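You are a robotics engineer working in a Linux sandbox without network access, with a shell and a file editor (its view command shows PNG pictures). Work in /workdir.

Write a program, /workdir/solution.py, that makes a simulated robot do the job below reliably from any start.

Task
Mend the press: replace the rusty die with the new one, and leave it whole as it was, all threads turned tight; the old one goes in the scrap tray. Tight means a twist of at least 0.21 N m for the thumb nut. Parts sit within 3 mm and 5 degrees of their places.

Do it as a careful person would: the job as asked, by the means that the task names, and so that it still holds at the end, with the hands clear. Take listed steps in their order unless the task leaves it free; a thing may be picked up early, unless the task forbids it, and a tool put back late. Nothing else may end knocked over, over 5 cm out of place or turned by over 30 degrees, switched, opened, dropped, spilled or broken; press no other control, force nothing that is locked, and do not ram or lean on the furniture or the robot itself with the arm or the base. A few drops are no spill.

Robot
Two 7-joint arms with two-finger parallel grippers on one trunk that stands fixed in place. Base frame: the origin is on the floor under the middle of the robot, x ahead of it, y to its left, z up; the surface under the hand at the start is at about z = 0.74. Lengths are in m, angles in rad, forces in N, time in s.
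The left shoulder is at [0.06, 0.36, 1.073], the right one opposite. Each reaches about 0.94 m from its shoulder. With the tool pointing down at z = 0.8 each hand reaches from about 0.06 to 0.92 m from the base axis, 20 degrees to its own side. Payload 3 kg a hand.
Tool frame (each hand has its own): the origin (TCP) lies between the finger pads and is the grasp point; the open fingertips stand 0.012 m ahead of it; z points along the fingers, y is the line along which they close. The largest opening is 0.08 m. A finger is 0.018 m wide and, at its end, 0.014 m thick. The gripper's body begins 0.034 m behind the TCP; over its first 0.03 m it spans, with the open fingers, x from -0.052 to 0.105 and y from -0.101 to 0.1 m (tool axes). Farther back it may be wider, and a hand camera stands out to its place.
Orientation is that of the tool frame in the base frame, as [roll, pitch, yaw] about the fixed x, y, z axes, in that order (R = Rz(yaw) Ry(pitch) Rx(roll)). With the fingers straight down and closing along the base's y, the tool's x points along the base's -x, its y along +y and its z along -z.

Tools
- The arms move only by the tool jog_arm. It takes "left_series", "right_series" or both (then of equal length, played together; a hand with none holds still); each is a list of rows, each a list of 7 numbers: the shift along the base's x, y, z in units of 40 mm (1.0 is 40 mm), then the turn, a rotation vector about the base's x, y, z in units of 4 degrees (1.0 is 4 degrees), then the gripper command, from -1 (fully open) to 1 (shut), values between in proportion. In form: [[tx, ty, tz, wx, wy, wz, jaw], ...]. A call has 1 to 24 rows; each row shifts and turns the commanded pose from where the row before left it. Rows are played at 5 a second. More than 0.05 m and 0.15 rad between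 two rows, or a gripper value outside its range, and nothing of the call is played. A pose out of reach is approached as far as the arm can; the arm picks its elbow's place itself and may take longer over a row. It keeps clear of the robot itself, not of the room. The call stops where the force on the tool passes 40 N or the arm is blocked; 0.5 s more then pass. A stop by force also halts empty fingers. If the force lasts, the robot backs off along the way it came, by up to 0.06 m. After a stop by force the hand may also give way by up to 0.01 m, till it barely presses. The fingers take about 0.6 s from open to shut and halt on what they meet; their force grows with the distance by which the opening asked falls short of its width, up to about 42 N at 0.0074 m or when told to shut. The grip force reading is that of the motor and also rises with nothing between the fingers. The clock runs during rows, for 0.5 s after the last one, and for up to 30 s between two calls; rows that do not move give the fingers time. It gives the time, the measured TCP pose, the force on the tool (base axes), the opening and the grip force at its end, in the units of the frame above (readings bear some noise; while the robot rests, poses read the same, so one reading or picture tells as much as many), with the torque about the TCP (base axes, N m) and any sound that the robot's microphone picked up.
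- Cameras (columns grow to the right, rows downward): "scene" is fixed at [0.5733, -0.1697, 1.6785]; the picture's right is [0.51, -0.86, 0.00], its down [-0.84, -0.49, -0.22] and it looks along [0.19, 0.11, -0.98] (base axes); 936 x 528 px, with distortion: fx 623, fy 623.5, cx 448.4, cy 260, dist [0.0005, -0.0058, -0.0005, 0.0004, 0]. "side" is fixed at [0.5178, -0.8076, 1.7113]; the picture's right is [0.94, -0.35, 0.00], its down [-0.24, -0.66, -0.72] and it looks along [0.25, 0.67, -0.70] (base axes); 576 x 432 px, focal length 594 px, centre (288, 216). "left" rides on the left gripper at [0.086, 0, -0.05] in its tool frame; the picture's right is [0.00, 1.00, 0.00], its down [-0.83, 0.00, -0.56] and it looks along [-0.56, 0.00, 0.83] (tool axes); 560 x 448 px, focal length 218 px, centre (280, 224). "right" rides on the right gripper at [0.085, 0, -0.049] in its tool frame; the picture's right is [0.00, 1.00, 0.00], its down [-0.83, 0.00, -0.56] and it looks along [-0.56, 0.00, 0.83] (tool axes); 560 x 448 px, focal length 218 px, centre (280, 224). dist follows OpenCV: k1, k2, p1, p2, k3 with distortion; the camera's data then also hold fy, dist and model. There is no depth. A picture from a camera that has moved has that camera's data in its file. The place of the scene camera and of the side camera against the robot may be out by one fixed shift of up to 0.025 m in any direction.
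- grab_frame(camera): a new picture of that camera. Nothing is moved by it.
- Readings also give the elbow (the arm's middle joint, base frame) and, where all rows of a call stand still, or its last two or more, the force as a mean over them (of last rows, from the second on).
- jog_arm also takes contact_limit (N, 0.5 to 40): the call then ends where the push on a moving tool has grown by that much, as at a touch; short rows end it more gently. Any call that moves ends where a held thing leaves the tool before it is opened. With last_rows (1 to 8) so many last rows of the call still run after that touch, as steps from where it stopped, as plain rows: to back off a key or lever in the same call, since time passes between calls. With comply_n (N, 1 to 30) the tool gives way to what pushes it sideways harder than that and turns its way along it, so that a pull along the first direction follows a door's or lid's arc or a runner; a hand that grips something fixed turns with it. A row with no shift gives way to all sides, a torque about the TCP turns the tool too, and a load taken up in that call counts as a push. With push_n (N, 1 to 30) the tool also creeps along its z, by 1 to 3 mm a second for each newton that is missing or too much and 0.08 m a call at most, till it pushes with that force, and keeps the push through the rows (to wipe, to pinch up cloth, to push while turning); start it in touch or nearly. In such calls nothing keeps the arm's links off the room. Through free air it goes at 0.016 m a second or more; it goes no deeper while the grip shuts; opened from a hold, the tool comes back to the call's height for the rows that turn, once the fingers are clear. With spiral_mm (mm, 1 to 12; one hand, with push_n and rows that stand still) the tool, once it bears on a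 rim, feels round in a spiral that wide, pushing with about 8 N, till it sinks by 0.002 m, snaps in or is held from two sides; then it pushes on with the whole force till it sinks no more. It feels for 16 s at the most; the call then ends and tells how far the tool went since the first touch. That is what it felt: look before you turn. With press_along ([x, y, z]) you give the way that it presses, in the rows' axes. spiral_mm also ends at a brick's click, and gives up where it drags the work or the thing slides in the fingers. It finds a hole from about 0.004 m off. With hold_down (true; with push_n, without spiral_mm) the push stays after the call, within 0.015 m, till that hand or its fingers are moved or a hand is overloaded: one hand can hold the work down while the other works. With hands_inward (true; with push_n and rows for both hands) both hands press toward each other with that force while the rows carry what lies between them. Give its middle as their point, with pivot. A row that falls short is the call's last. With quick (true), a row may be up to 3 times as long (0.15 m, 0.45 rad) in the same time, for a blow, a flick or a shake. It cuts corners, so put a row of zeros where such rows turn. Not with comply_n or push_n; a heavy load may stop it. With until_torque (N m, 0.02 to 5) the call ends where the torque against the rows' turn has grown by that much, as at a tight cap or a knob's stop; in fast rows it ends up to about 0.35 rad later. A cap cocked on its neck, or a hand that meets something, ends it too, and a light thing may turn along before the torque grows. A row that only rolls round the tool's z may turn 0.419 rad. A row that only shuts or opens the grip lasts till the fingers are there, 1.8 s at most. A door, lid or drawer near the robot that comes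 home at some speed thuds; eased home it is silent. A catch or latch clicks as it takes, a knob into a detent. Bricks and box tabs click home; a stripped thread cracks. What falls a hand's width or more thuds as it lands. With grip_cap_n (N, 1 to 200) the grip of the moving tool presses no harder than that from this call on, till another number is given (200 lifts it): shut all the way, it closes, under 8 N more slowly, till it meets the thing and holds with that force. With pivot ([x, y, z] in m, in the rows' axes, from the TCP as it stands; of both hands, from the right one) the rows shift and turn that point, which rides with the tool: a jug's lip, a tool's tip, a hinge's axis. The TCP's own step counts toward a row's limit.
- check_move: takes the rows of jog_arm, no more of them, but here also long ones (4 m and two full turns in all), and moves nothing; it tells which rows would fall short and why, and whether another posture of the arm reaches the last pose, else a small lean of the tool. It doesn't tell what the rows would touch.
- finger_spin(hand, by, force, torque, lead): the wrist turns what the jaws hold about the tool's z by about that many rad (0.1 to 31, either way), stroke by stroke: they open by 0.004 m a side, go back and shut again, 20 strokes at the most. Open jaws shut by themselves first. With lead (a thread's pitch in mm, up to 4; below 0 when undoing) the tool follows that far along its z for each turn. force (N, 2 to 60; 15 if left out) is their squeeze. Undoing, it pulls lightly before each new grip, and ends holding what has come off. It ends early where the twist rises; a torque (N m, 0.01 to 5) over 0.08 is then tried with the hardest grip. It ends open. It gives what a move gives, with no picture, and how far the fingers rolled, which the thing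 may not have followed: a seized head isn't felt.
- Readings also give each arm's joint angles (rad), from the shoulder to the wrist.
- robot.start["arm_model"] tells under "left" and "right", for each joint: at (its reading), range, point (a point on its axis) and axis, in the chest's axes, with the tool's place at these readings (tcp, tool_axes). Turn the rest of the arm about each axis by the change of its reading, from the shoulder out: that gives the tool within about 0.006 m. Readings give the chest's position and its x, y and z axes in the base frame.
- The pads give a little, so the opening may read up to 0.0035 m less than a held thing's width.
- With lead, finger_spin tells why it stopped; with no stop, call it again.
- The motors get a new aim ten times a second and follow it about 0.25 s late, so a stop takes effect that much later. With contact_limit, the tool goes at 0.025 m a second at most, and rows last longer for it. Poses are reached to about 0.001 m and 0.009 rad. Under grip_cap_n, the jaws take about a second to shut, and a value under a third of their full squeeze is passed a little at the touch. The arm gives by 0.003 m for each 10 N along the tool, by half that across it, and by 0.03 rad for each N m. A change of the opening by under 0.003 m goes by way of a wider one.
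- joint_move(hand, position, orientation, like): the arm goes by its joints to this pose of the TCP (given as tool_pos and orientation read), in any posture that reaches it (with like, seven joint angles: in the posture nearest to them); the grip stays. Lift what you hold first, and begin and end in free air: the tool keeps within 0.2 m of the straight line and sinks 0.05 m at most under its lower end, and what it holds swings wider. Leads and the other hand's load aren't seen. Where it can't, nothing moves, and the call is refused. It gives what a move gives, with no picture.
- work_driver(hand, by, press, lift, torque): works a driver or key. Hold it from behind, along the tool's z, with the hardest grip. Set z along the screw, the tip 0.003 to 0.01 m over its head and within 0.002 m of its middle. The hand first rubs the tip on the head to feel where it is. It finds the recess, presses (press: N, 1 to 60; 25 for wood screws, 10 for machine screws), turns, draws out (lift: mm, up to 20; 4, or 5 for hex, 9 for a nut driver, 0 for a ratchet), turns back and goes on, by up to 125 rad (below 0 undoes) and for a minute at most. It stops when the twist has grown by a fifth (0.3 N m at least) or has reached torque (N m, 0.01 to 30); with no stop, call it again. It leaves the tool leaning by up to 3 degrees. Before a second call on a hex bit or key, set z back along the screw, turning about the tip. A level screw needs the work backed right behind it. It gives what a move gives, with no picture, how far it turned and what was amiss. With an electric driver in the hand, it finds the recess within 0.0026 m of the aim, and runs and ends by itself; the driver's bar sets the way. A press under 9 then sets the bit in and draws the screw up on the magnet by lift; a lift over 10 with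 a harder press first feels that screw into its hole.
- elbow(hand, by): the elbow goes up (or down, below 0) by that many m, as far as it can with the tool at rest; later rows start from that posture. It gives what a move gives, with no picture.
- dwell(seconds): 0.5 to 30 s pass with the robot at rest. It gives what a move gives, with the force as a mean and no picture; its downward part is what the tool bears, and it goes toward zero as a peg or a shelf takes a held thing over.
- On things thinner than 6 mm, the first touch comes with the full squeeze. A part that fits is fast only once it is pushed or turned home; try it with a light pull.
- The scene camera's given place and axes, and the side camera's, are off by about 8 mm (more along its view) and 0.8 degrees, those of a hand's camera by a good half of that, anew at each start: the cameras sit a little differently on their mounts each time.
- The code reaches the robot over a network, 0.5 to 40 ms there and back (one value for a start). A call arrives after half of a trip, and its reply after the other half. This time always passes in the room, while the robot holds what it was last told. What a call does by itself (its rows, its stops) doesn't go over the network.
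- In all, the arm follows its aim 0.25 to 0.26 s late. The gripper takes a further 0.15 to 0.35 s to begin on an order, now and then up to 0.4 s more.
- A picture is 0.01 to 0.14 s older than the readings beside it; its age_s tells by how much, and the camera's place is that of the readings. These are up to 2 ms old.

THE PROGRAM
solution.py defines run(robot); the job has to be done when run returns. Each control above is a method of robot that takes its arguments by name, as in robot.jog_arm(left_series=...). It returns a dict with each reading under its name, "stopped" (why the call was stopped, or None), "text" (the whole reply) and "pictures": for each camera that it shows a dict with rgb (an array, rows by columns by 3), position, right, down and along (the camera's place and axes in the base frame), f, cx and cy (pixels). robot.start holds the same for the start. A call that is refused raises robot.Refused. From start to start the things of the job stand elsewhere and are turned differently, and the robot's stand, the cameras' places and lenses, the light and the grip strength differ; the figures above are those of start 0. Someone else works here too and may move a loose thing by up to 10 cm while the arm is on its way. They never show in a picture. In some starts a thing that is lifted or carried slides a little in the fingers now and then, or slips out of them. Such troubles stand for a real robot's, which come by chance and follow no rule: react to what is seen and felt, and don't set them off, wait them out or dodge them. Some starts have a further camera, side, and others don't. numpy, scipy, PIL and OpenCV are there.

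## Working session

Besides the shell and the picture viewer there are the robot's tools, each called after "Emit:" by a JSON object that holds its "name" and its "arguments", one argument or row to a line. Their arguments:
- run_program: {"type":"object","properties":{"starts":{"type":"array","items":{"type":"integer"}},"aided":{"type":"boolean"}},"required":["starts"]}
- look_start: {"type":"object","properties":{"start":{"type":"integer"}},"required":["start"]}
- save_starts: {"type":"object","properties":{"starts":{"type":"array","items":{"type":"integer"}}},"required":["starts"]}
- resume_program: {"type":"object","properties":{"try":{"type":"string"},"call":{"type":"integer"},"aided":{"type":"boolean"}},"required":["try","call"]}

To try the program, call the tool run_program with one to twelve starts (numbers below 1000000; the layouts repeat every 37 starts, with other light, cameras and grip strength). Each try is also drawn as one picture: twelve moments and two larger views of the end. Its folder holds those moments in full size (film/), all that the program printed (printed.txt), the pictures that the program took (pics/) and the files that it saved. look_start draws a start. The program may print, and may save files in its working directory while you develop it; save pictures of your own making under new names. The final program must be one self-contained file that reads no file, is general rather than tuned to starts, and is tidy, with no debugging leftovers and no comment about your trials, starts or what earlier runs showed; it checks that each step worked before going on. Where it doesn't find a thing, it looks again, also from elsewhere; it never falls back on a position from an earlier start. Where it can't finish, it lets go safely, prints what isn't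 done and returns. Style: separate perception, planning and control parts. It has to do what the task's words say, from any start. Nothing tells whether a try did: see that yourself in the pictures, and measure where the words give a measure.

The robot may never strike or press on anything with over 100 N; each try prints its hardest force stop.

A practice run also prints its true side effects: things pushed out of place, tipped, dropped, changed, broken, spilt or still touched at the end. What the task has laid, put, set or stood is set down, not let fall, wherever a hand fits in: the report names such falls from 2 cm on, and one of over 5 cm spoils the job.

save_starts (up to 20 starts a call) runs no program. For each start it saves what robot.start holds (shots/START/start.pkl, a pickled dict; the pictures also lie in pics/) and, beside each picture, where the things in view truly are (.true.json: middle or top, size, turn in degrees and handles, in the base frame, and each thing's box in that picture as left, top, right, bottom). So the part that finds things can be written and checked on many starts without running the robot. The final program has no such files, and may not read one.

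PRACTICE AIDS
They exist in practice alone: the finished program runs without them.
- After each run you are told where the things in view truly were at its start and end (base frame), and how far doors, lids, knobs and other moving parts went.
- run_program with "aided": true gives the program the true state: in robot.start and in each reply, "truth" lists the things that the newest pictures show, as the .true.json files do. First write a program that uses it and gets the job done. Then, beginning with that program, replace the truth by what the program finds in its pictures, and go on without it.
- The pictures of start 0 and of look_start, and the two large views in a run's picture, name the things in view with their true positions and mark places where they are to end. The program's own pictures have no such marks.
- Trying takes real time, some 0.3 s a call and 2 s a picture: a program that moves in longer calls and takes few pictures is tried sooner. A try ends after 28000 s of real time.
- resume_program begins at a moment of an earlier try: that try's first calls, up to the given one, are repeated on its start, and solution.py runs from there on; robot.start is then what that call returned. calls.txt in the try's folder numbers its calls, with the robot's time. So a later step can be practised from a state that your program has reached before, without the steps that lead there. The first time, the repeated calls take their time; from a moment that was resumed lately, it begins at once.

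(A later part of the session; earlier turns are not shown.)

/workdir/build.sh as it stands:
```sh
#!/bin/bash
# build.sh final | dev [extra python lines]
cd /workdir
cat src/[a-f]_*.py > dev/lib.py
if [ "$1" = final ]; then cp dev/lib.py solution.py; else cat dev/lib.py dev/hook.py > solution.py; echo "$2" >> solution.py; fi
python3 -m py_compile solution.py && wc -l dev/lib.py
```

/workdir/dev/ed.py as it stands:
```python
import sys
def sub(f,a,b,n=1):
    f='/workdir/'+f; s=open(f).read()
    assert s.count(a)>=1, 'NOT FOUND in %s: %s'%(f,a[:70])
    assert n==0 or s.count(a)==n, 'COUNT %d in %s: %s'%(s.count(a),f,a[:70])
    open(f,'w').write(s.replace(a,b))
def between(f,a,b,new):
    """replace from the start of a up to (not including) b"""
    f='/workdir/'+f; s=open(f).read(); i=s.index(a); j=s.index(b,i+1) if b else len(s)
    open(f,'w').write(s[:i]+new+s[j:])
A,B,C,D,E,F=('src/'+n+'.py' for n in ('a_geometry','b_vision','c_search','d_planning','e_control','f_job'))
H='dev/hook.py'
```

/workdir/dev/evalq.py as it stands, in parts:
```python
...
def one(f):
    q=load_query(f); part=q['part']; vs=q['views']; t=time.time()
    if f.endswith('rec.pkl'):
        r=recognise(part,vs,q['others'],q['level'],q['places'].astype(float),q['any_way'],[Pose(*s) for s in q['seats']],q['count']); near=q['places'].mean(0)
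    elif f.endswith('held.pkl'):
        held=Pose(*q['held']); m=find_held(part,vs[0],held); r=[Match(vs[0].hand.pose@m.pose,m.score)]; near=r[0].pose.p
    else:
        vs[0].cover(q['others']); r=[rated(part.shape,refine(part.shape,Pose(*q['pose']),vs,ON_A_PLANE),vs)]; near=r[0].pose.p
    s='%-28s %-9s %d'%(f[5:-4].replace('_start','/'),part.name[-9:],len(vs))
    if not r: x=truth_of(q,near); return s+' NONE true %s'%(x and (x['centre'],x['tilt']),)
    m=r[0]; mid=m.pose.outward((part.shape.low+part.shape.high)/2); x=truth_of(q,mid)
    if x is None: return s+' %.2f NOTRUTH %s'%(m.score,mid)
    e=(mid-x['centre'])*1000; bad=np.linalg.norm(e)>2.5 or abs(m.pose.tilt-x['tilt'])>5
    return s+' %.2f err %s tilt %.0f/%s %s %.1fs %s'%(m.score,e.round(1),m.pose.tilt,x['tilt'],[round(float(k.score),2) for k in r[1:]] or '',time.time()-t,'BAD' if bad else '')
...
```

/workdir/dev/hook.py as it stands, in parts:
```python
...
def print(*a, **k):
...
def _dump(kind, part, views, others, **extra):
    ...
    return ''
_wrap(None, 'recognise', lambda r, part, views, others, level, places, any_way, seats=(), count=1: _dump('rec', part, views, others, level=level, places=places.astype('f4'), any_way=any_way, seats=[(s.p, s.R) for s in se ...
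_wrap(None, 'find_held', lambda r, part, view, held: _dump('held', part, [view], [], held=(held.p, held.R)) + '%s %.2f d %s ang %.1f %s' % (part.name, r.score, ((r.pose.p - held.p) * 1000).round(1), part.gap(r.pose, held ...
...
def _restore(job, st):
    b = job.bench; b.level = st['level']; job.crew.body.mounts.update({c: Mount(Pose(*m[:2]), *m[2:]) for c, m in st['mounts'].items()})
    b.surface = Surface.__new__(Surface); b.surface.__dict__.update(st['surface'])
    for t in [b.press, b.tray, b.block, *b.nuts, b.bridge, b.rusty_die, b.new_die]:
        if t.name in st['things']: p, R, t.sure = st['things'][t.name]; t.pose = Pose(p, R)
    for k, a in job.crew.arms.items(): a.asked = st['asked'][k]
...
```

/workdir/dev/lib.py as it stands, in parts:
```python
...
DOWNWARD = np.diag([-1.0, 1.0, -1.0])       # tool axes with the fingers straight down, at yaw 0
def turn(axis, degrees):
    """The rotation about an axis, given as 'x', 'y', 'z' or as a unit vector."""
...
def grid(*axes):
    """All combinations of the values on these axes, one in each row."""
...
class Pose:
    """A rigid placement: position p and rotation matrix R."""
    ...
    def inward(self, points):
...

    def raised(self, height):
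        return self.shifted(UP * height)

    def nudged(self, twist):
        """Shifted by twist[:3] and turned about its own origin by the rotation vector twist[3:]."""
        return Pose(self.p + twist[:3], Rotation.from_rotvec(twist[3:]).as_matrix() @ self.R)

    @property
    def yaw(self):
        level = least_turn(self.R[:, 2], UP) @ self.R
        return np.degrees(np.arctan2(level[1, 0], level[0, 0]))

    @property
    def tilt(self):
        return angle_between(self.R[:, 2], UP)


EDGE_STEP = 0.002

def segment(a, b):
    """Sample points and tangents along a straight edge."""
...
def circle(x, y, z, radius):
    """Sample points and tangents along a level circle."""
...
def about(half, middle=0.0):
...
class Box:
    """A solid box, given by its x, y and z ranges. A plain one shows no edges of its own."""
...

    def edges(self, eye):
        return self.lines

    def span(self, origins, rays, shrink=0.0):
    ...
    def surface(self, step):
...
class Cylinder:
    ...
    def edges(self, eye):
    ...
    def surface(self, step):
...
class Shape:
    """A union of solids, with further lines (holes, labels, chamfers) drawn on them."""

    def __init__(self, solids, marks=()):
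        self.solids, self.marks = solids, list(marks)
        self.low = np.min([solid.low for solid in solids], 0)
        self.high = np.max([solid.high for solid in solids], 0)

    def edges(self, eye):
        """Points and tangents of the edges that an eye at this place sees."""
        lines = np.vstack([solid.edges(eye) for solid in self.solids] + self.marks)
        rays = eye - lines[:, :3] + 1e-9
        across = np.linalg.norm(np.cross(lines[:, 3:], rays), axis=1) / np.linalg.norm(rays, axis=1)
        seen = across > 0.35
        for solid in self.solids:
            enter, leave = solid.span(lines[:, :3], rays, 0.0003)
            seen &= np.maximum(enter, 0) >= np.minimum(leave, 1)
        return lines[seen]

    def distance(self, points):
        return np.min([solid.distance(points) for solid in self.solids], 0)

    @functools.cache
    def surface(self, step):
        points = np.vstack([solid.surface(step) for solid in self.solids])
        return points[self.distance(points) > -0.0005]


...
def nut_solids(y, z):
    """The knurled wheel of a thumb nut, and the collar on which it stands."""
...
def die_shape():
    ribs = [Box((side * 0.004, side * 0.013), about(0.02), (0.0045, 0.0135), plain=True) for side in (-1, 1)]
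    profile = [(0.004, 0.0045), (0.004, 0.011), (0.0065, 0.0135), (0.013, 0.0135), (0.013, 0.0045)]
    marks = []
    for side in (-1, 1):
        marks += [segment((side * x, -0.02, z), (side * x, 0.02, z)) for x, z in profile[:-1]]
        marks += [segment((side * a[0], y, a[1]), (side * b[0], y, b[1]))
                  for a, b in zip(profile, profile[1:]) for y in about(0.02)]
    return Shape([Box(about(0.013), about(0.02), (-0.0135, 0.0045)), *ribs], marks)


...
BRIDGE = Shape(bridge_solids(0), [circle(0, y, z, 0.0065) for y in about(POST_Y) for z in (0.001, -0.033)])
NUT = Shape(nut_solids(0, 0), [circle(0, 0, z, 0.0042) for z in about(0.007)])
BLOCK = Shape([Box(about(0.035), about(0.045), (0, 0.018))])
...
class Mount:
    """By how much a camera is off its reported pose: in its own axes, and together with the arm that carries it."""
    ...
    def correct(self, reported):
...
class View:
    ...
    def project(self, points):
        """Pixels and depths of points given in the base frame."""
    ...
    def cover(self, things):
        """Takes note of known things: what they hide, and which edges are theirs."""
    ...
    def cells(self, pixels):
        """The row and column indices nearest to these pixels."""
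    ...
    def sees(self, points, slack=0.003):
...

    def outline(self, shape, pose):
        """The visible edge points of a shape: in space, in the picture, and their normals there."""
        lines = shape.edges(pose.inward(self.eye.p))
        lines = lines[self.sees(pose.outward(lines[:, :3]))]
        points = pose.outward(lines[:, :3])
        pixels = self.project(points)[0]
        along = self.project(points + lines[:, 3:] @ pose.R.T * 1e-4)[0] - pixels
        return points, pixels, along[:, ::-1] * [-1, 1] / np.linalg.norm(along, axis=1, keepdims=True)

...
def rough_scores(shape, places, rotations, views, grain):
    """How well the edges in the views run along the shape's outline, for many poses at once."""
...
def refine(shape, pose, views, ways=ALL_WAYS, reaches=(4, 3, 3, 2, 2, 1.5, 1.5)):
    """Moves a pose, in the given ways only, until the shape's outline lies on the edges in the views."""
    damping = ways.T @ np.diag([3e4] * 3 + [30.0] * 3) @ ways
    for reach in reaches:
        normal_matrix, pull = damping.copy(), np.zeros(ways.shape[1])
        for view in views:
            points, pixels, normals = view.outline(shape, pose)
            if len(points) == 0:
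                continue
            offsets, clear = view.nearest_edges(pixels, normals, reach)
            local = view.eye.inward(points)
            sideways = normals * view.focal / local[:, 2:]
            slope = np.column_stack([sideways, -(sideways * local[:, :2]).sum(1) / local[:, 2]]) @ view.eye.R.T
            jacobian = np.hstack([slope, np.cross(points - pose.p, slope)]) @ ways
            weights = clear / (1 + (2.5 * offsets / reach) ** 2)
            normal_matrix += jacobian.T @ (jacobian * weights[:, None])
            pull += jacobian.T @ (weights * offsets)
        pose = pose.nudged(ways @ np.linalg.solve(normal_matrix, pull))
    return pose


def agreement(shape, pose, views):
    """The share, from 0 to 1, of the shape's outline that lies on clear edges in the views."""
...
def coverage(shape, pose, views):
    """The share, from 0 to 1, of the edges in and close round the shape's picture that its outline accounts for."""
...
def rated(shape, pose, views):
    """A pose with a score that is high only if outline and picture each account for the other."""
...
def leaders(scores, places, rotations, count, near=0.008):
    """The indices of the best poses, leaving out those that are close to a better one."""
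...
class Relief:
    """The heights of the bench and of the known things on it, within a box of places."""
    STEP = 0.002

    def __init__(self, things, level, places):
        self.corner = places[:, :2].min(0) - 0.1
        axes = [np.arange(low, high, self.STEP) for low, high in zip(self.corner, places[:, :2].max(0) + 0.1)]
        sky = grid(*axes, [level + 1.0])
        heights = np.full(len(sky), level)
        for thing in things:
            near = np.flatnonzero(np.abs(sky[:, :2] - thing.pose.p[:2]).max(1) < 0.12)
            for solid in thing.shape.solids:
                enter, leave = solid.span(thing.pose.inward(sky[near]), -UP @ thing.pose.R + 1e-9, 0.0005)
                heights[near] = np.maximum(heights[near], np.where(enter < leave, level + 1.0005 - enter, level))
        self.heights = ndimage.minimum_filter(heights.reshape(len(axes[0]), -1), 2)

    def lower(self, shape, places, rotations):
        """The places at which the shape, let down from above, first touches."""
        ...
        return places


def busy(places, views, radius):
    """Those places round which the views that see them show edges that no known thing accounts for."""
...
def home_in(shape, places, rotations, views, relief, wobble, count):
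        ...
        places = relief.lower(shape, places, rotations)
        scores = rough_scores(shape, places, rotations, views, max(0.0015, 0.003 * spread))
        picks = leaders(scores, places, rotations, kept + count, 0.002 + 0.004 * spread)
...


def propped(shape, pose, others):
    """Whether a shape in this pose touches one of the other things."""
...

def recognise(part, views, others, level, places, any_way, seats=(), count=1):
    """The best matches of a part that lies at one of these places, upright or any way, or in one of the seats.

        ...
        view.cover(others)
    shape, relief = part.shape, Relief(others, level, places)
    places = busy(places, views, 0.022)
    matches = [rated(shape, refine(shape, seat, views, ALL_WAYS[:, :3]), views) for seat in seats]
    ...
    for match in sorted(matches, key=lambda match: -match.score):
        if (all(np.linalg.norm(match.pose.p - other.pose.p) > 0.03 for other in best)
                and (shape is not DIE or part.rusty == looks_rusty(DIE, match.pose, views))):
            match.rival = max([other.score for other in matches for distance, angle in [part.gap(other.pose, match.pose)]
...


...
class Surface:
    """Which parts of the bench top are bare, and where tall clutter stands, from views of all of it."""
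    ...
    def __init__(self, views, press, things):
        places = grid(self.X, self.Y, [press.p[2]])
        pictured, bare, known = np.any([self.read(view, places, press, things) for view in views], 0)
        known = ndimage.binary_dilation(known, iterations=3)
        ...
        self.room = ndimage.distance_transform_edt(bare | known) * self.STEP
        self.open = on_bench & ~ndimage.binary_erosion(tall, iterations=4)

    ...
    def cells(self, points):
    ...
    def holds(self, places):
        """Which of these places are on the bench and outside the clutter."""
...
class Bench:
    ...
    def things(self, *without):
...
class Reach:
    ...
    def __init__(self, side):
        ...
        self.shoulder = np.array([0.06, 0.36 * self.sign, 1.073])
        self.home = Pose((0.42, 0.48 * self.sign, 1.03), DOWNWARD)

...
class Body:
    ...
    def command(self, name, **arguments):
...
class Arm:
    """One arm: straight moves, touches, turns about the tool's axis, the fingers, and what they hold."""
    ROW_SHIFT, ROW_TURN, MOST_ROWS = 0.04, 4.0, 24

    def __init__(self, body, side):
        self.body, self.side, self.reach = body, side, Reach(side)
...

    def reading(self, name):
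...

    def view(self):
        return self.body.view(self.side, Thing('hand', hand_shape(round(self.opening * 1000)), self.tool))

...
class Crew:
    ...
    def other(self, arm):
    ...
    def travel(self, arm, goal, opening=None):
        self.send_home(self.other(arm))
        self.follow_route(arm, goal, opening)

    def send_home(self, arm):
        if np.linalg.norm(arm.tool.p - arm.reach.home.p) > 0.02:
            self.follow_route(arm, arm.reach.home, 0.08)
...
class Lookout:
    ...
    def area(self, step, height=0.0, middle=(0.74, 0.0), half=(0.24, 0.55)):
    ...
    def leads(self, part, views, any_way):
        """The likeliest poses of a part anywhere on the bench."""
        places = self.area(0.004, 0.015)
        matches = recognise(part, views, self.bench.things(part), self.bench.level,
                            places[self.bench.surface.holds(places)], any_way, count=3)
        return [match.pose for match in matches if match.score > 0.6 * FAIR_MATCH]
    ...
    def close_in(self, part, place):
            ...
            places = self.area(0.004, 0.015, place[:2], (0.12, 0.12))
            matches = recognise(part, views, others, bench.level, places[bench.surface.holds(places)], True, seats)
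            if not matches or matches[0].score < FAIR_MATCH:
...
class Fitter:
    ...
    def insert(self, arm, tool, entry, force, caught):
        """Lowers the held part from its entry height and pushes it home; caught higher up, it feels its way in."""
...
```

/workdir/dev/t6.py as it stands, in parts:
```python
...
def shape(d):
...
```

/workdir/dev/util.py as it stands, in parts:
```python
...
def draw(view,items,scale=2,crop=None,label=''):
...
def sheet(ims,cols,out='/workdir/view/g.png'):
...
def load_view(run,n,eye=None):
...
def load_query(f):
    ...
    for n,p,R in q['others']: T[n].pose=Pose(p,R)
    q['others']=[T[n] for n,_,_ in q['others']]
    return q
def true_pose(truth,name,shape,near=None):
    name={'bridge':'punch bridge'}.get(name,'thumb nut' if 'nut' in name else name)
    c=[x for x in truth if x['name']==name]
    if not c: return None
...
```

View /workdir/view/g1.png

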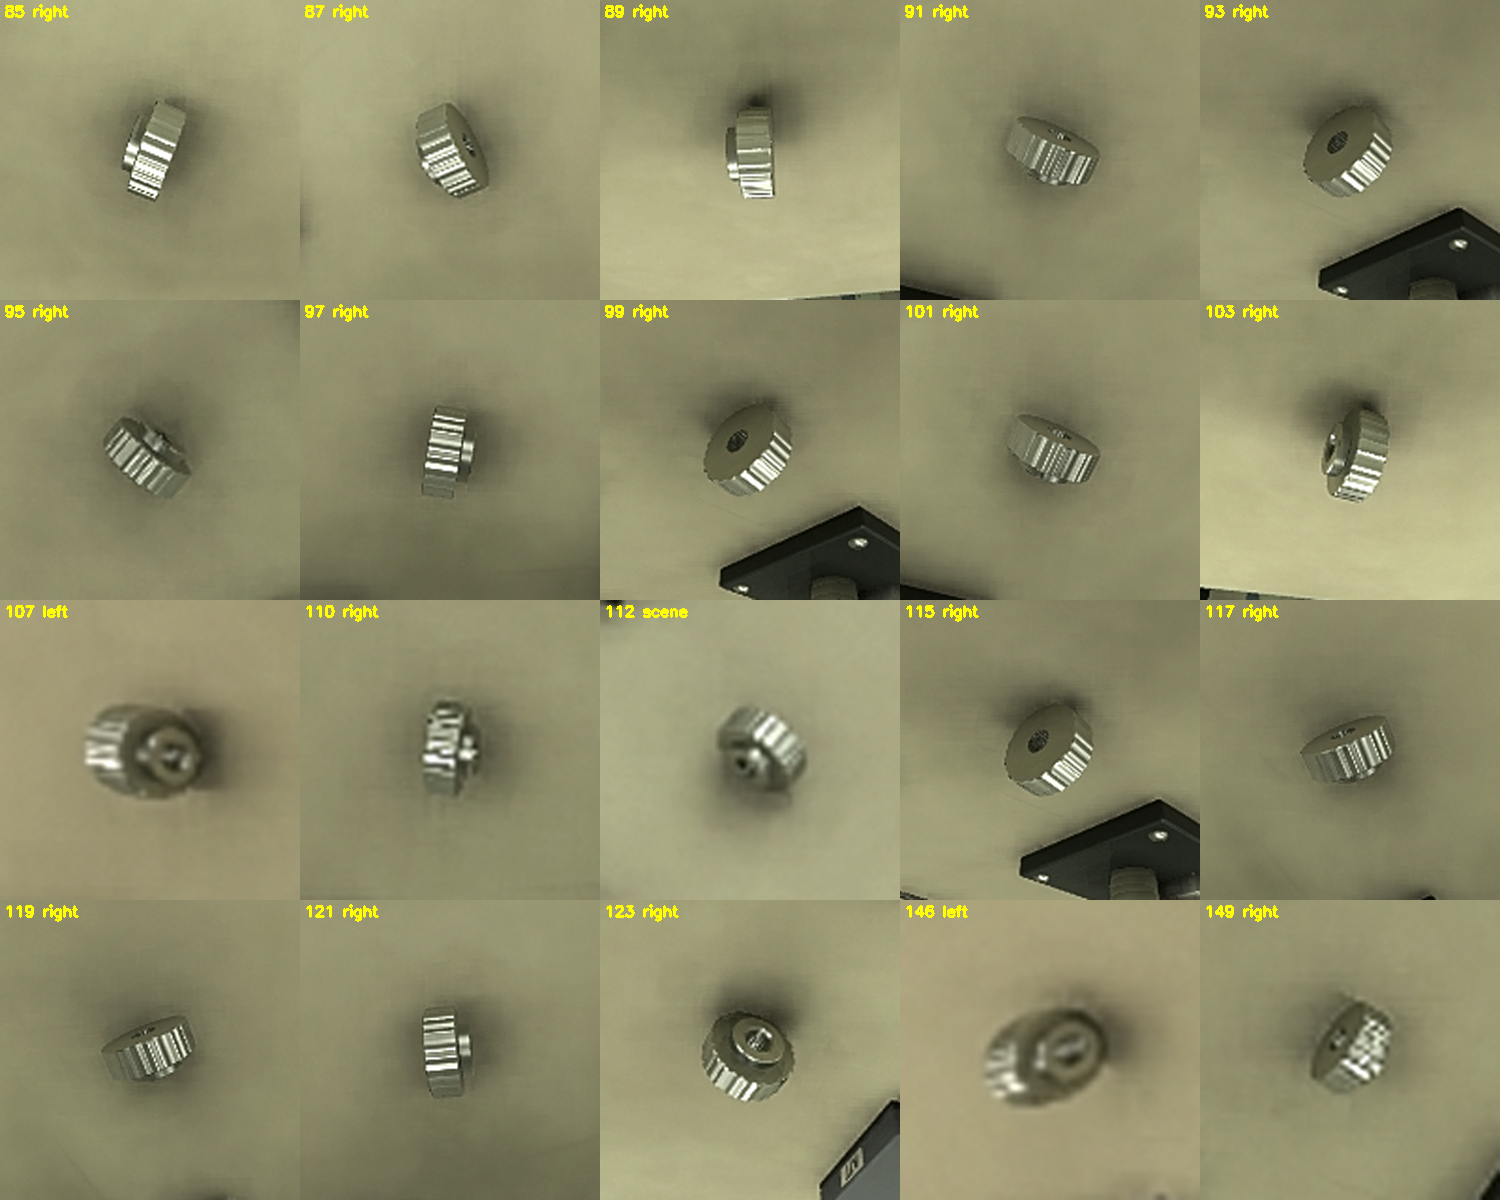

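View /workdir/view/g.png

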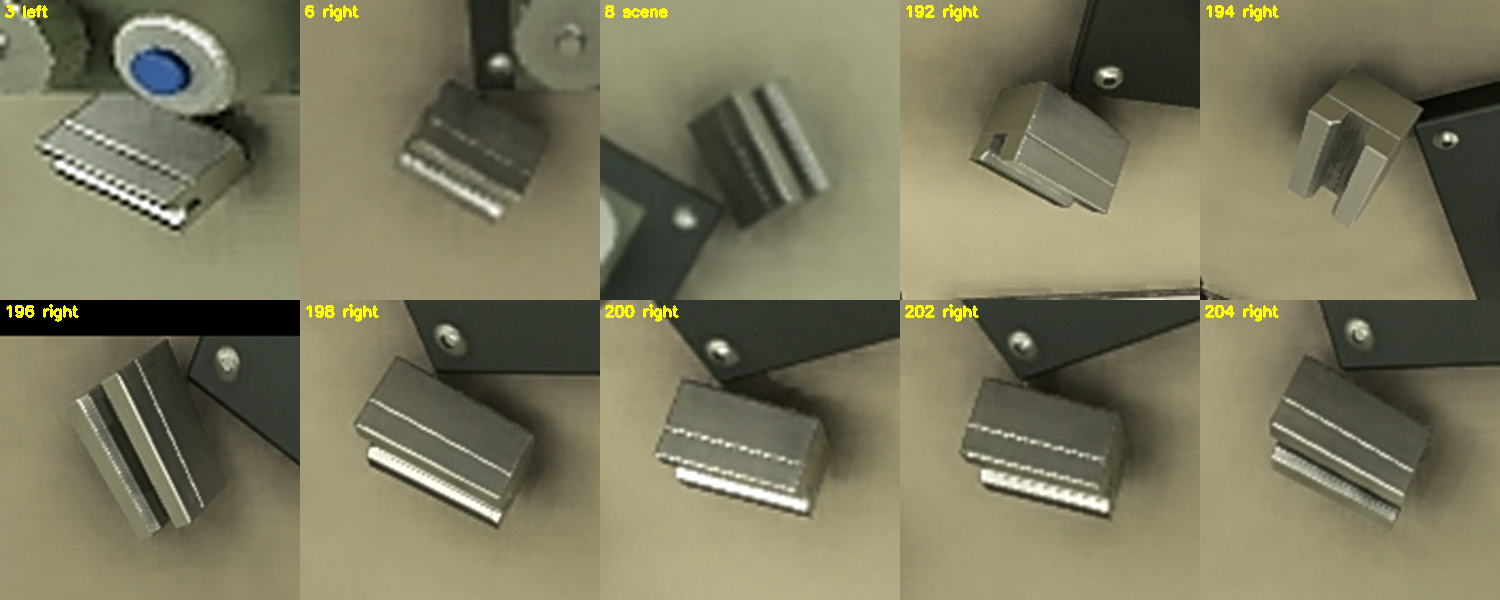

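```bash
cd /workdir/dev; cat > t11.py <<'EOF'
# surface maps of runs
from util import *
ims=[]
for run in sys.argv[1:]:
    f=sorted(glob.glob(f'/workdir/runs/{run}/state*.pkl'))[1]; st=pickle.load(open(f,'rb')); S=Surface.__new__(Surface); S.__dict__.update(st['surface'])
    vs=sorted(glob.glob(f'/workdir/runs/{run}/v*.pkl')); v=[load_view(f'/workdir/runs/{run}',int(x[-8:-4])) for x in vs[:3]][2]
    m=st['mounts']['scene']; v.eye=Mount(Pose(*m[:2]),m[2]).correct(v.reported)
    P=grid(S.X,S.Y,[st['level']]); im=v.rgb[v.cells(v.project(P)[0])].reshape(len(S.X),-1,3)[...,::-1].clip(0,255).astype(np.uint8)
    im[~S.open]=im[~S.open]*0.5+np.array([0,0,110]); im[(S.room==0)&S.open]=im[(S.room==0)&S.open]*0.6+np.array([100,0,0])
    im=cv2.resize(np.ascontiguousarray(im[::-1,::-1]),None,fx=2,fy=2,interpolation=cv2.INTER_NEAREST); cv2.putText(im,run,(4,16),0,0.5,(0,255,255),2); ims.append(im)
sheet(ims,3)
EOF
python3 t11.py 020_start{0,26,5,28,13,6,22,35,8}
```

```text
(no output)
```

View /workdir/view/g.png

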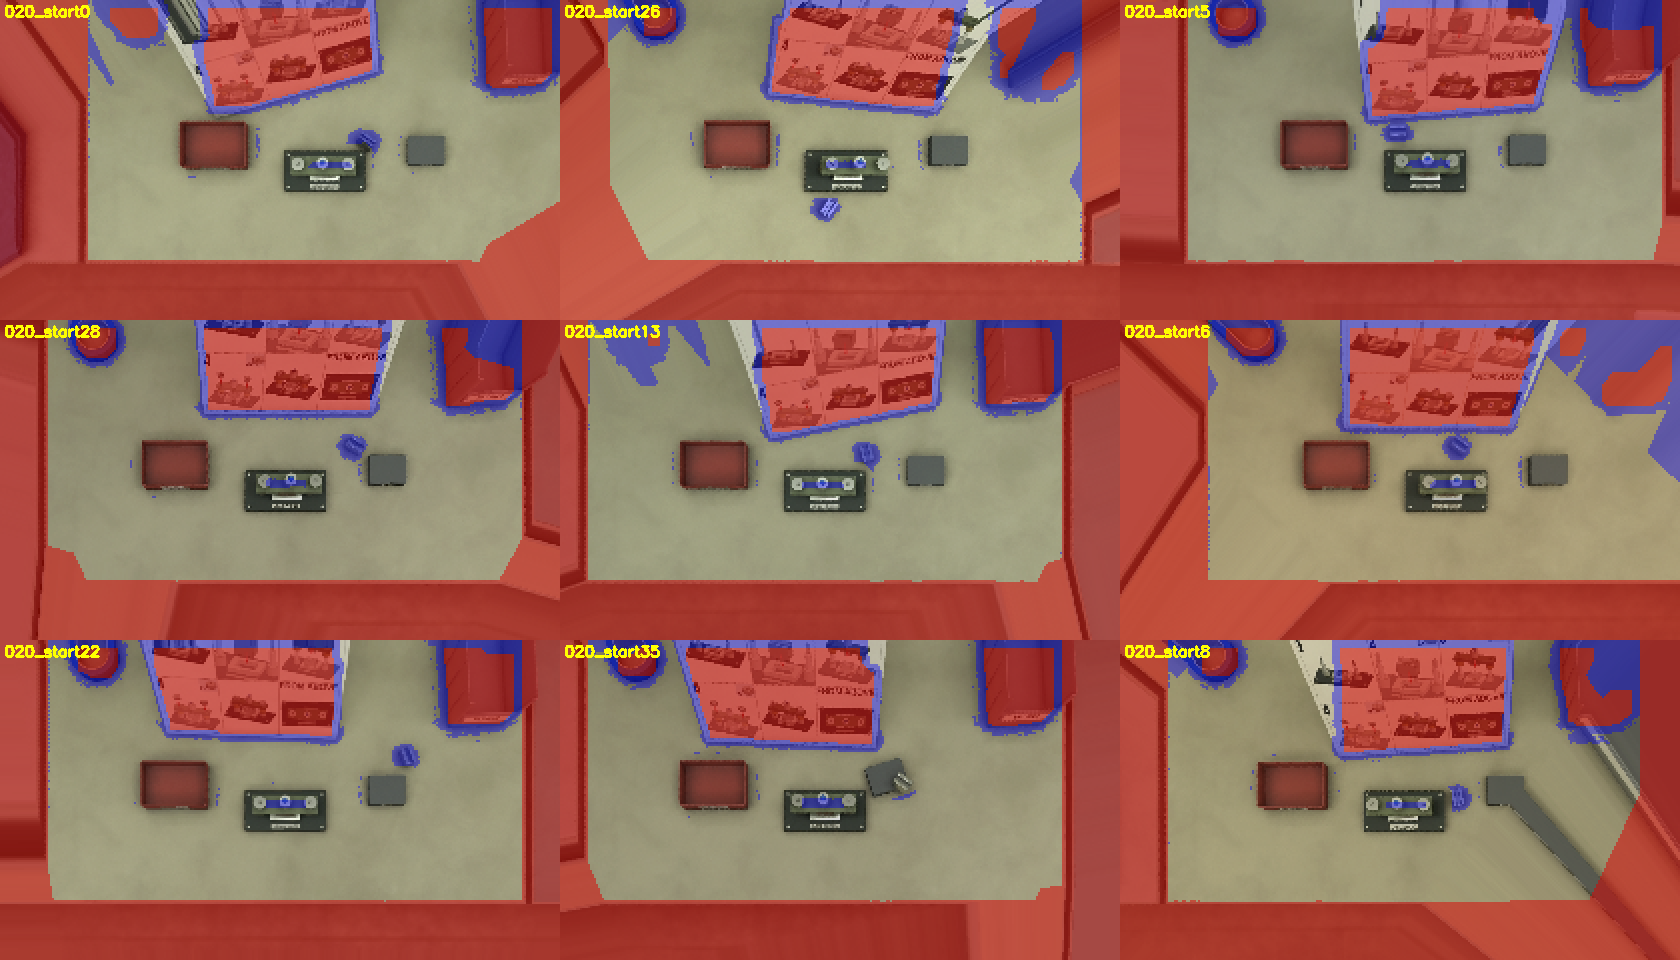

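```bash
cd /workdir && cat dev/evalq.py && cat > /tmp/e.py <<'EOF'
import sys; sys.path.insert(0,'/workdir/dev')
from ed import *
# knurl
sub(A,'''    """A union of solids, with further lines (holes, labels, chamfers) drawn on them."""

    def __init__(self, solids, marks=()):
        self.solids, self.marks = solids, list(marks)''','''    """A union of solids, with further lines on them: marks (holes, labels, chamfers) and fine ribs."""

    def __init__(self, solids, marks=(), ribs=()):
        self.solids, self.marks, self.ribs = solids, list(marks), list(ribs)''')
sub(A,'''    def edges(self, eye):
        """Points and tangents of the edges that an eye at this place sees."""
        lines = np.vstack([solid.edges(eye) for solid in self.solids] + self.marks)''','''    def edges(self, eye, ribbed=False):
        """Points and tangents of the edges that an eye at this place sees."""
        lines = np.vstack([solid.edges(eye) for solid in self.solids] + self.marks + self.ribs * ribbed)''')
sub(A,"NUT = Shape(nut_solids(0, 0), [circle(0, 0, z, 0.0042) for z in about(0.007)])","""NUT = Shape(nut_solids(0, 0), [circle(0, 0, z, 0.0042) for z in about(0.007)],
            [segment(*turn('z', yaw).dot([[0.0148] * 2, [0, 0], [-0.003, 0.007]]).T) for yaw in range(0, 360, 5)])""")
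sub(A,"    ribs = [Box((side * 0.004","    jaws = [Box((side * 0.004")
sub(A,"(-0.0135, 0.0045)), *ribs], marks)","(-0.0135, 0.0045)), *jaws], marks)")
sub(B,"    def outline(self, shape, pose):","    def outline(self, shape, pose, ribbed=False):")
sub(B,"lines = shape.edges(pose.inward(self.eye.p))","lines = shape.edges(pose.inward(self.eye.p), ribbed)")
sub(B,"""        points, pixels, normals = view.outline(shape, pose)
        if len(pixels) < 10:""","""        points, pixels, normals = view.outline(shape, pose, ribbed=True)
        if len(pixels) < 10:""")
# search confined to allowed places
sub(C,'''    """The heights of the bench and of the known things on it, within a box of places."""
    STEP = 0.002

    def __init__(self, things, level, places):
''','''    """The heights of the bench and of the known things on it, within a box of places."""
    STEP = 0.002

    def __init__(self, things, surface, places):
        self.holds, level = surface.holds, surface.level
''')
sub(C,"scores = rough_scores(shape, places, rotations, views, max(0.0015, 0.003 * spread))","scores = rough_scores(shape, places, rotations, views, max(0.0015, 0.003 * spread)) - ~relief.holds(places)")
sub(C,"def recognise(part, views, others, level, places,","def recognise(part, views, others, surface, places,")
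sub(C,"""Relief(others, level, places)
    places = busy(places, views, 0.022)""","""Relief(others, surface, places)
    places = busy(places[surface.holds(places)], views, 0.022)""")
sub(C,"        if (all(np.linalg.norm(match.pose.p - other.pose.p) > 0.03 for other in best)\n","        if (surface.holds(match.pose.p) and all(np.linalg.norm(match.pose.p - other.pose.p) > 0.03 for other in best)\n")
sub(C,"        places = grid(self.X, self.Y, [press.p[2]])\n","        self.level = press.p[2]\n        places = grid(self.X, self.Y, [self.level])\n")
sub(C,"self.open = on_bench & ~ndimage.binary_erosion(tall, iterations=4)","self.open = ndimage.binary_erosion(on_bench, iterations=3) & ~ndimage.binary_erosion(tall, iterations=3)")
sub(F,"""        places = self.area(0.004, 0.015)
        matches = recognise(part, views, self.bench.things(part), self.bench.level,
                            places[self.bench.surface.holds(places)], any_way, count=3)""","""        matches = recognise(part, views, self.bench.things(part), self.bench.surface, self.area(0.004, 0.015), any_way,
                            count=3)""")
sub(F,"recognise(part, views, others, bench.level, places[bench.surface.holds(places)], True, seats)","recognise(part, views, others, bench.surface, places, True, seats)")
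sub(H,"lambda r, part, views, others, level, places, any_way, seats=(), count=1: _dump('rec', part, views, others, level=level,","lambda r, part, views, others, surface, places, any_way, seats=(), count=1: _dump('rec', part, views, others, level=surface.level,")
sub(H,"b.surface.__dict__.update(st['surface'])","b.surface.__dict__.update(st['surface']); b.surface.level = b.level")
# home and posture
sub(D,"self.home = Pose((0.42, 0.48 * self.sign, 1.03), DOWNWARD)","self.home = Pose((0.62, 0.6 * self.sign, 0.99), DOWNWARD)")
sub(E,"    ROW_SHIFT, ROW_TURN, MOST_ROWS = 0.04, 4.0, 24\n","    ROW_SHIFT, ROW_TURN, MOST_ROWS = 0.04, 4.0, 24\n    EASY_POSTURE = [-0.4, 0.3, 0.0, 1.9, 0.0, 1.0, -0.4]\n")
sub(E,"    def view(self):\n        return self.body.view(self.side","""    @property
    def twisted(self):
        \"\"\"Whether the shoulder has swung round toward the end of its range.\"\"\"
        return abs(self.reading('joint angles')[0]) > 1.5

    def untwist(self):
        self.body.command('joint_move', hand=self.side, like=self.EASY_POSTURE,
                          position=self.reading('tool_pos').tolist(), orientation=self.reading('orientation').tolist())

    def view(self):
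        return self.body.view(self.side""")
sub(F,"""        self.send_home(self.other(arm))
        self.follow_route""","""        self.send_home(self.other(arm))
        if arm.twisted and not arm.part:
            self.send_home(arm)
            arm.untwist()
        self.follow_route""")
sub('dev/util.py',"    q['others']=[T[n] for n,_,_ in q['others']]\n","""    q['others']=[T[n] for n,_,_ in q['others']]
    if q['kind']=='rec':
        st=pickle.load(open(sorted(glob.glob(run+'/state*.pkl'))[-1],'rb')); S=q['surface']=Surface.__new__(Surface); S.__dict__.update(st['surface'])
        if not hasattr(S,'level'): S.level=st['level']; S.open=ndimage.binary_erosion(S.open,iterations=1)
""")
sub('dev/t9.py',"q['others'],q['level']","q['others'],q['surface']")
EOF
python3 /tmp/e.py && ./build.sh dev ""
```

```text
from util import *
import multiprocessing as mp, os
cv2.setNumThreads(1)
def truth_of(q,near):
    n=q['part'].name; n={'bridge':'punch bridge'}.get(n,'thumb nut' if 'nut' in n else n)
    c=[x for x in q['truth'] if x['name']==n]
    return min(c,key=lambda x:np.linalg.norm(np.array(x['centre'])-near)) if c else None
def one(f):
    q=load_query(f); part=q['part']; vs=q['views']; t=time.time()
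    if f.endswith('rec.pkl'):
        r=recognise(part,vs,q['others'],q['level'],q['places'].astype(float),q['any_way'],[Pose(*s) for s in q['seats']],q['count']); near=q['places'].mean(0)
    elif f.endswith('held.pkl'):
        held=Pose(*q['held']); m=find_held(part,vs[0],held); r=[Match(vs[0].hand.pose@m.pose,m.score)]; near=r[0].pose.p
    else:
        vs[0].cover(q['others']); r=[rated(part.shape,refine(part.shape,Pose(*q['pose']),vs,ON_A_PLANE),vs)]; near=r[0].pose.p
    s='%-28s %-9s %d'%(f[5:-4].replace('_start','/'),part.name[-9:],len(vs))
    if not r: x=truth_of(q,near); return s+' NONE true %s'%(x and (x['centre'],x['tilt']),)
    m=r[0]; mid=m.pose.outward((part.shape.low+part.shape.high)/2); x=truth_of(q,mid)
    if x is None: return s+' %.2f NOTRUTH %s'%(m.score,mid)
    e=(mid-x['centre'])*1000; bad=np.linalg.norm(e)>2.5 or abs(m.pose.tilt-x['tilt'])>5
    return s+' %.2f err %s tilt %.0f/%s %s %.1fs %s'%(m.score,e.round(1),m.pose.tilt,x['tilt'],[round(float(k.score),2) for k in r[1:]] or '',time.time()-t,'BAD' if bad else '')
if __name__=='__main__':
    with mp.Pool(2) as p:
        for s in p.imap(one,sys.argv[1:]): print(s,flush=True)
1886 dev/lib.py
```

```bash
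cd /workdir && sed -i "s/q\['others'\],q\['level'\],q/q['others'],q['surface'],q/; s/return s+' %.2f err %s tilt %.0f\/%s %s %.1fs %s'%(m.score,/return s+' %.2f\/%.2f err %s tilt %.0f\/%s %s %.1fs %s'%(m.score,m.rival,/" dev/evalq.py && export OMP_NUM_THREADS=1 && time python3 dev/evalq.py runs/020_start{0,5,26,31,35,8}/q*rec.pkl
```

```text
020/0/q0027_rec              new die   3 0.60/0.00 err [-4.4  2.3 -4.1] tilt 0/30  2.3s BAD
020/0/q0194_rec              new die   2 0.49/0.41 err [117.1 120.2   6.3] tilt 153/30  3.6s BAD
020/0/q0200_rec              new die   3 0.46/0.38 err [169.2   8.3   3.9] tilt 136/30  2.4s BAD
020/0/q0210_rec              new die   5 0.40/0.31 err [197.3 -32.2   2.4] tilt 90/30  3.8s BAD
020/5/q0027_rec              new die   3 0.66/0.00 err [-0.1  0.7  2. ] tilt 0/0  2.5s 
020/5/q0085_rec              thumb nut 2 0.43/0.23 err [ 4.4 -2.9  5.3] tilt 57/53  2.4s BAD
020/5/q0091_rec              thumb nut 3 0.48/0.39 err [ 0.2  1.4 -1.7] tilt 44/53  2.7s BAD
020/5/q0166_rec              bridge    2 0.67/0.32 err [ 1.6 -1.5  1.5] tilt 0/0  15.5s BAD
020/5/q0199_rec              new die   2 0.58/0.43 err [-0.4  0.3  2. ] tilt 0/0  3.0s 
020/5/q0224_rec              new die   2 0.56/0.40 err [0.6 0.1 2. ] tilt 0/0  2.5s 
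020/5/q0266_rec              bridge    2 0.62/0.32 err [ 1.3 -0.2  2.6] tilt 0/0  15.9s BAD
020/26/q0026_rec             new die   3 0.73/0.00 err [-0.6  0.5 -0.3] tilt 0/0  2.3s 
020/26/q0087_rec             thumb nut 2 0.59/0.54 err [ 0.2  0.6 -1. ] tilt 90/90  1.3s 
020/26/q0093_rec             thumb nut 3 0.58/0.29 err [ 1.1  0.7 -1. ] tilt 90/90  2.3s 
020/26/q0103_rec             thumb nut 5 0.50/0.27 err [-0.1 -3.8 -1. ] tilt 90/90  3.0s BAD
020/26/q0113_rec             thumb nut 3 0.49/0.48 err [-1.5 -3.1 -8.8] tilt 0/90 [0.46, 0.42] 4.5s BAD
020/26/q0117_rec             thumb nut 2 0.61/0.51 err [ 0.9  0.6 -1. ] tilt 90/90  1.5s 
020/26/q0123_rec             thumb nut 3 0.50/0.33 err [-0.8 -4.6 -1. ] tilt 90/90  1.8s BAD
020/26/q0127_rec             thumb nut 2 0.35/0.16 err [-122.7 -413.9    0.8] tilt 108/90  1.0s BAD
020/26/q0133_rec             thumb nut 3 0.54/0.22 err [  27.4 -415.1    2.8] tilt 103/90  1.6s BAD
020/26/q0143_rec             thumb nut 5 0.31/0.00 err [  -5.7 -121.2    7.7] tilt 0/0  2.3s BAD
020/26/q0152_rec             thumb nut 3 0.61/0.51 err [-1.3 -4.4 -1. ] tilt 90/90 [0.53] 4.1s BAD
020/26/q0156_rec             thumb nut 2 0.44/0.37 err [188.5 120.3 -67. ] tilt 51/0  1.0s BAD
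020/26/q0162_rec             thumb nut 3 0.36/0.43 err [247.  137.7 -61. ] tilt 90/0  1.6s BAD
020/26/q0270_rec             new die   2 0.46/0.38 err [ 107.6 -160.    67.9] tilt 3/0  2.8s BAD
020/26/q0277_rec             new die   3 0.31/0.30 err [  96.2 -138.1   21.2] tilt 0/0  4.1s BAD
020/26/q0287_rec             new die   3 0.71/0.55 err [ 0.4  0.8 -0.3] tilt 0/0 [0.45, 0.36] 12.3s 
020/26/q0291_rec             new die   2 0.50/0.40 err [ 0.6  0.8 -0.3] tilt 0/0  2.8s 
020/31/q0027_rec             new die   3 0.40/0.00 err [ 124.4 -515.    -4.5] tilt 0/19  2.0s BAD
020/31/q0092_rec             thumb nut 2 0.56/0.43 err [-1.   0.1  2. ] tilt 0/0  1.1s 
020/31/q0149_rec             thumb nut 2 0.56/0.42 err [-0.3 -0.6  2. ] tilt 0/0  1.3s 
020/31/q0197_rec             new die   2 0.52/0.45 err [0.6 3.7 2.6] tilt 50/19  1.7s BAD
020/31/q0203_rec             new die   3 0.57/0.43 err [-0.9  0.5  2.1] tilt 18/19  4.4s 
020/31/q0226_rec             new die   2 0.47/0.33 err [0.4 1.4 0.5] tilt 1/0  2.3s 
020/35/q0026_rec             new die   3 0.65/0.00 err [ 1.  -0.7 -0.4] tilt 0/0 [0.56] 1.8s 
020/35/q0157_rec             new die   2 0.62/0.42 err [-0.3  0.5 -0.4] tilt 0/0  2.3s 
020/35/q0184_rec             new die   2 0.57/0.41 err [-0.5 -0.2 -0.4] tilt 0/0  2.2s 
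020/35/q0217_rec             bridge    2 0.44/0.22 err [-0.9  0.4 -0.9] tilt 90/90  12.8s 
020/35/q0223_rec             bridge    3 0.52/0.23 err [-0.1  0.  -0.9] tilt 90/90  11.1s 
020/35/q0230_rec             bridge    2 0.60/0.41 err [-0.2  0.  -0.3] tilt 73/72  8.4s 
020/35/q0236_rec             bridge    3 0.55/0.36 err [-0.1  0.4 -0.5] tilt 73/72  20.5s 
020/8/q0027_rec              new die   3 0.74/0.00 err [-0.7  0.3  1.1] tilt 0/0  2.5s 
020/8/q0195_rec              rusty die 2 0.70/0.53 err [-0.6 -1.   1.1] tilt 0/0  3.1s 
020/8/q0201_rec              rusty die 3 0.64/0.49 err [-0.3 -0.2  1.1] tilt 0/0  4.5s 
020/8/q0216_rec              rusty die 2 0.63/0.50 err [0.1 0.6 1.1] tilt 0/0  3.1s 
020/8/q0237_rec              new die   2 0.63/0.40 err [-0.2 -0.4  1.1] tilt 0/0  3.9s 
real	1m42.587s
user	3m15.029s
sys	0m3.121s
```

```bash
cd /workdir/dev && cat > t12.py <<'EOF'
# brute force near the truth
from util import *
ims=[]
for f in sys.argv[1:]:
    q=load_query(f); part=q['part']; vs=q['views']
    for v in vs: v.cover(q['others'])
    tp=true_pose(q['truth'],part.name,part.shape,q['places'].mean(0))
    Rs=Rotation.random(20000,random_state=0).as_matrix(); P=np.repeat(tp.p[None],len(Rs),0)
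    sc=rough_scores(part.shape,P,Rs,vs,0.002); ks=leaders(sc,P,Rs,30)
    ms=sorted([rated(part.shape,refine(part.shape,Pose(P[k],Rs[k]),vs),vs) for k in ks],key=lambda m:-m.score)
    print(f,tp.true_tilt,[(round(float(m.score),2),round(m.pose.tilt)) for m in ms[:8]]); b=ms[0].pose
    rel=Relief(q['others'],q['surface'],q['places'].astype(float))
    print(' err',(b.p-tp.p)*1000,'lowered',(rel.lower(part.shape,b.p[None],b.R[None])[0]-b.p)*1000,'rough',[rough_scores(part.shape,b.p[None],b.R[None],vs,g) for g in (0.003,0.0015)],'agree',agreement(part.shape,b,vs),'cover',coverage(part.shape,b,vs),'holds',q['surface'].holds(b.p),'busy',len(busy(b.p[None],vs,0.022)), 'propped',propped(part.shape,b,q['others']))
    for v in vs[:2]: ims.append(draw(v,[(part.shape,b)],4,400,label=f[9:]))
sheet(ims,4)
EOF
python3 t12.py ../runs/020_start0/q0194_rec.pkl ../runs/020_start31/q0197_rec.pkl
```

```text
../runs/020_start0/q0194_rec.pkl 30 [(0.58, 29), (0.51, 119), (0.39, 30), (0.31, 17), (0.31, 33), (0.3, 8), (0.28, 41), (0.26, 46)]
 err [-0.3281 -0.075  -0.8778] lowered [0.     0.     1.9453] rough [array([0.3385]), array([0.47])] agree 0.5568817018727991 cover 0.6140510148215642 holds True busy 1 propped True
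../runs/020_start31/q0197_rec.pkl 19 [(0.44, 5), (0.43, 20), (0.42, 39), (0.41, 28), (0.38, 33), (0.37, 29), (0.36, 9), (0.35, 27)]
 err [ 0.0846 -0.     -0.7689] lowered [0.     0.     7.5009] rough [array([0.3185]), array([0.374])] agree 0.41262033451929836 cover 0.4767367797912719 holds True busy 1 propped True
```

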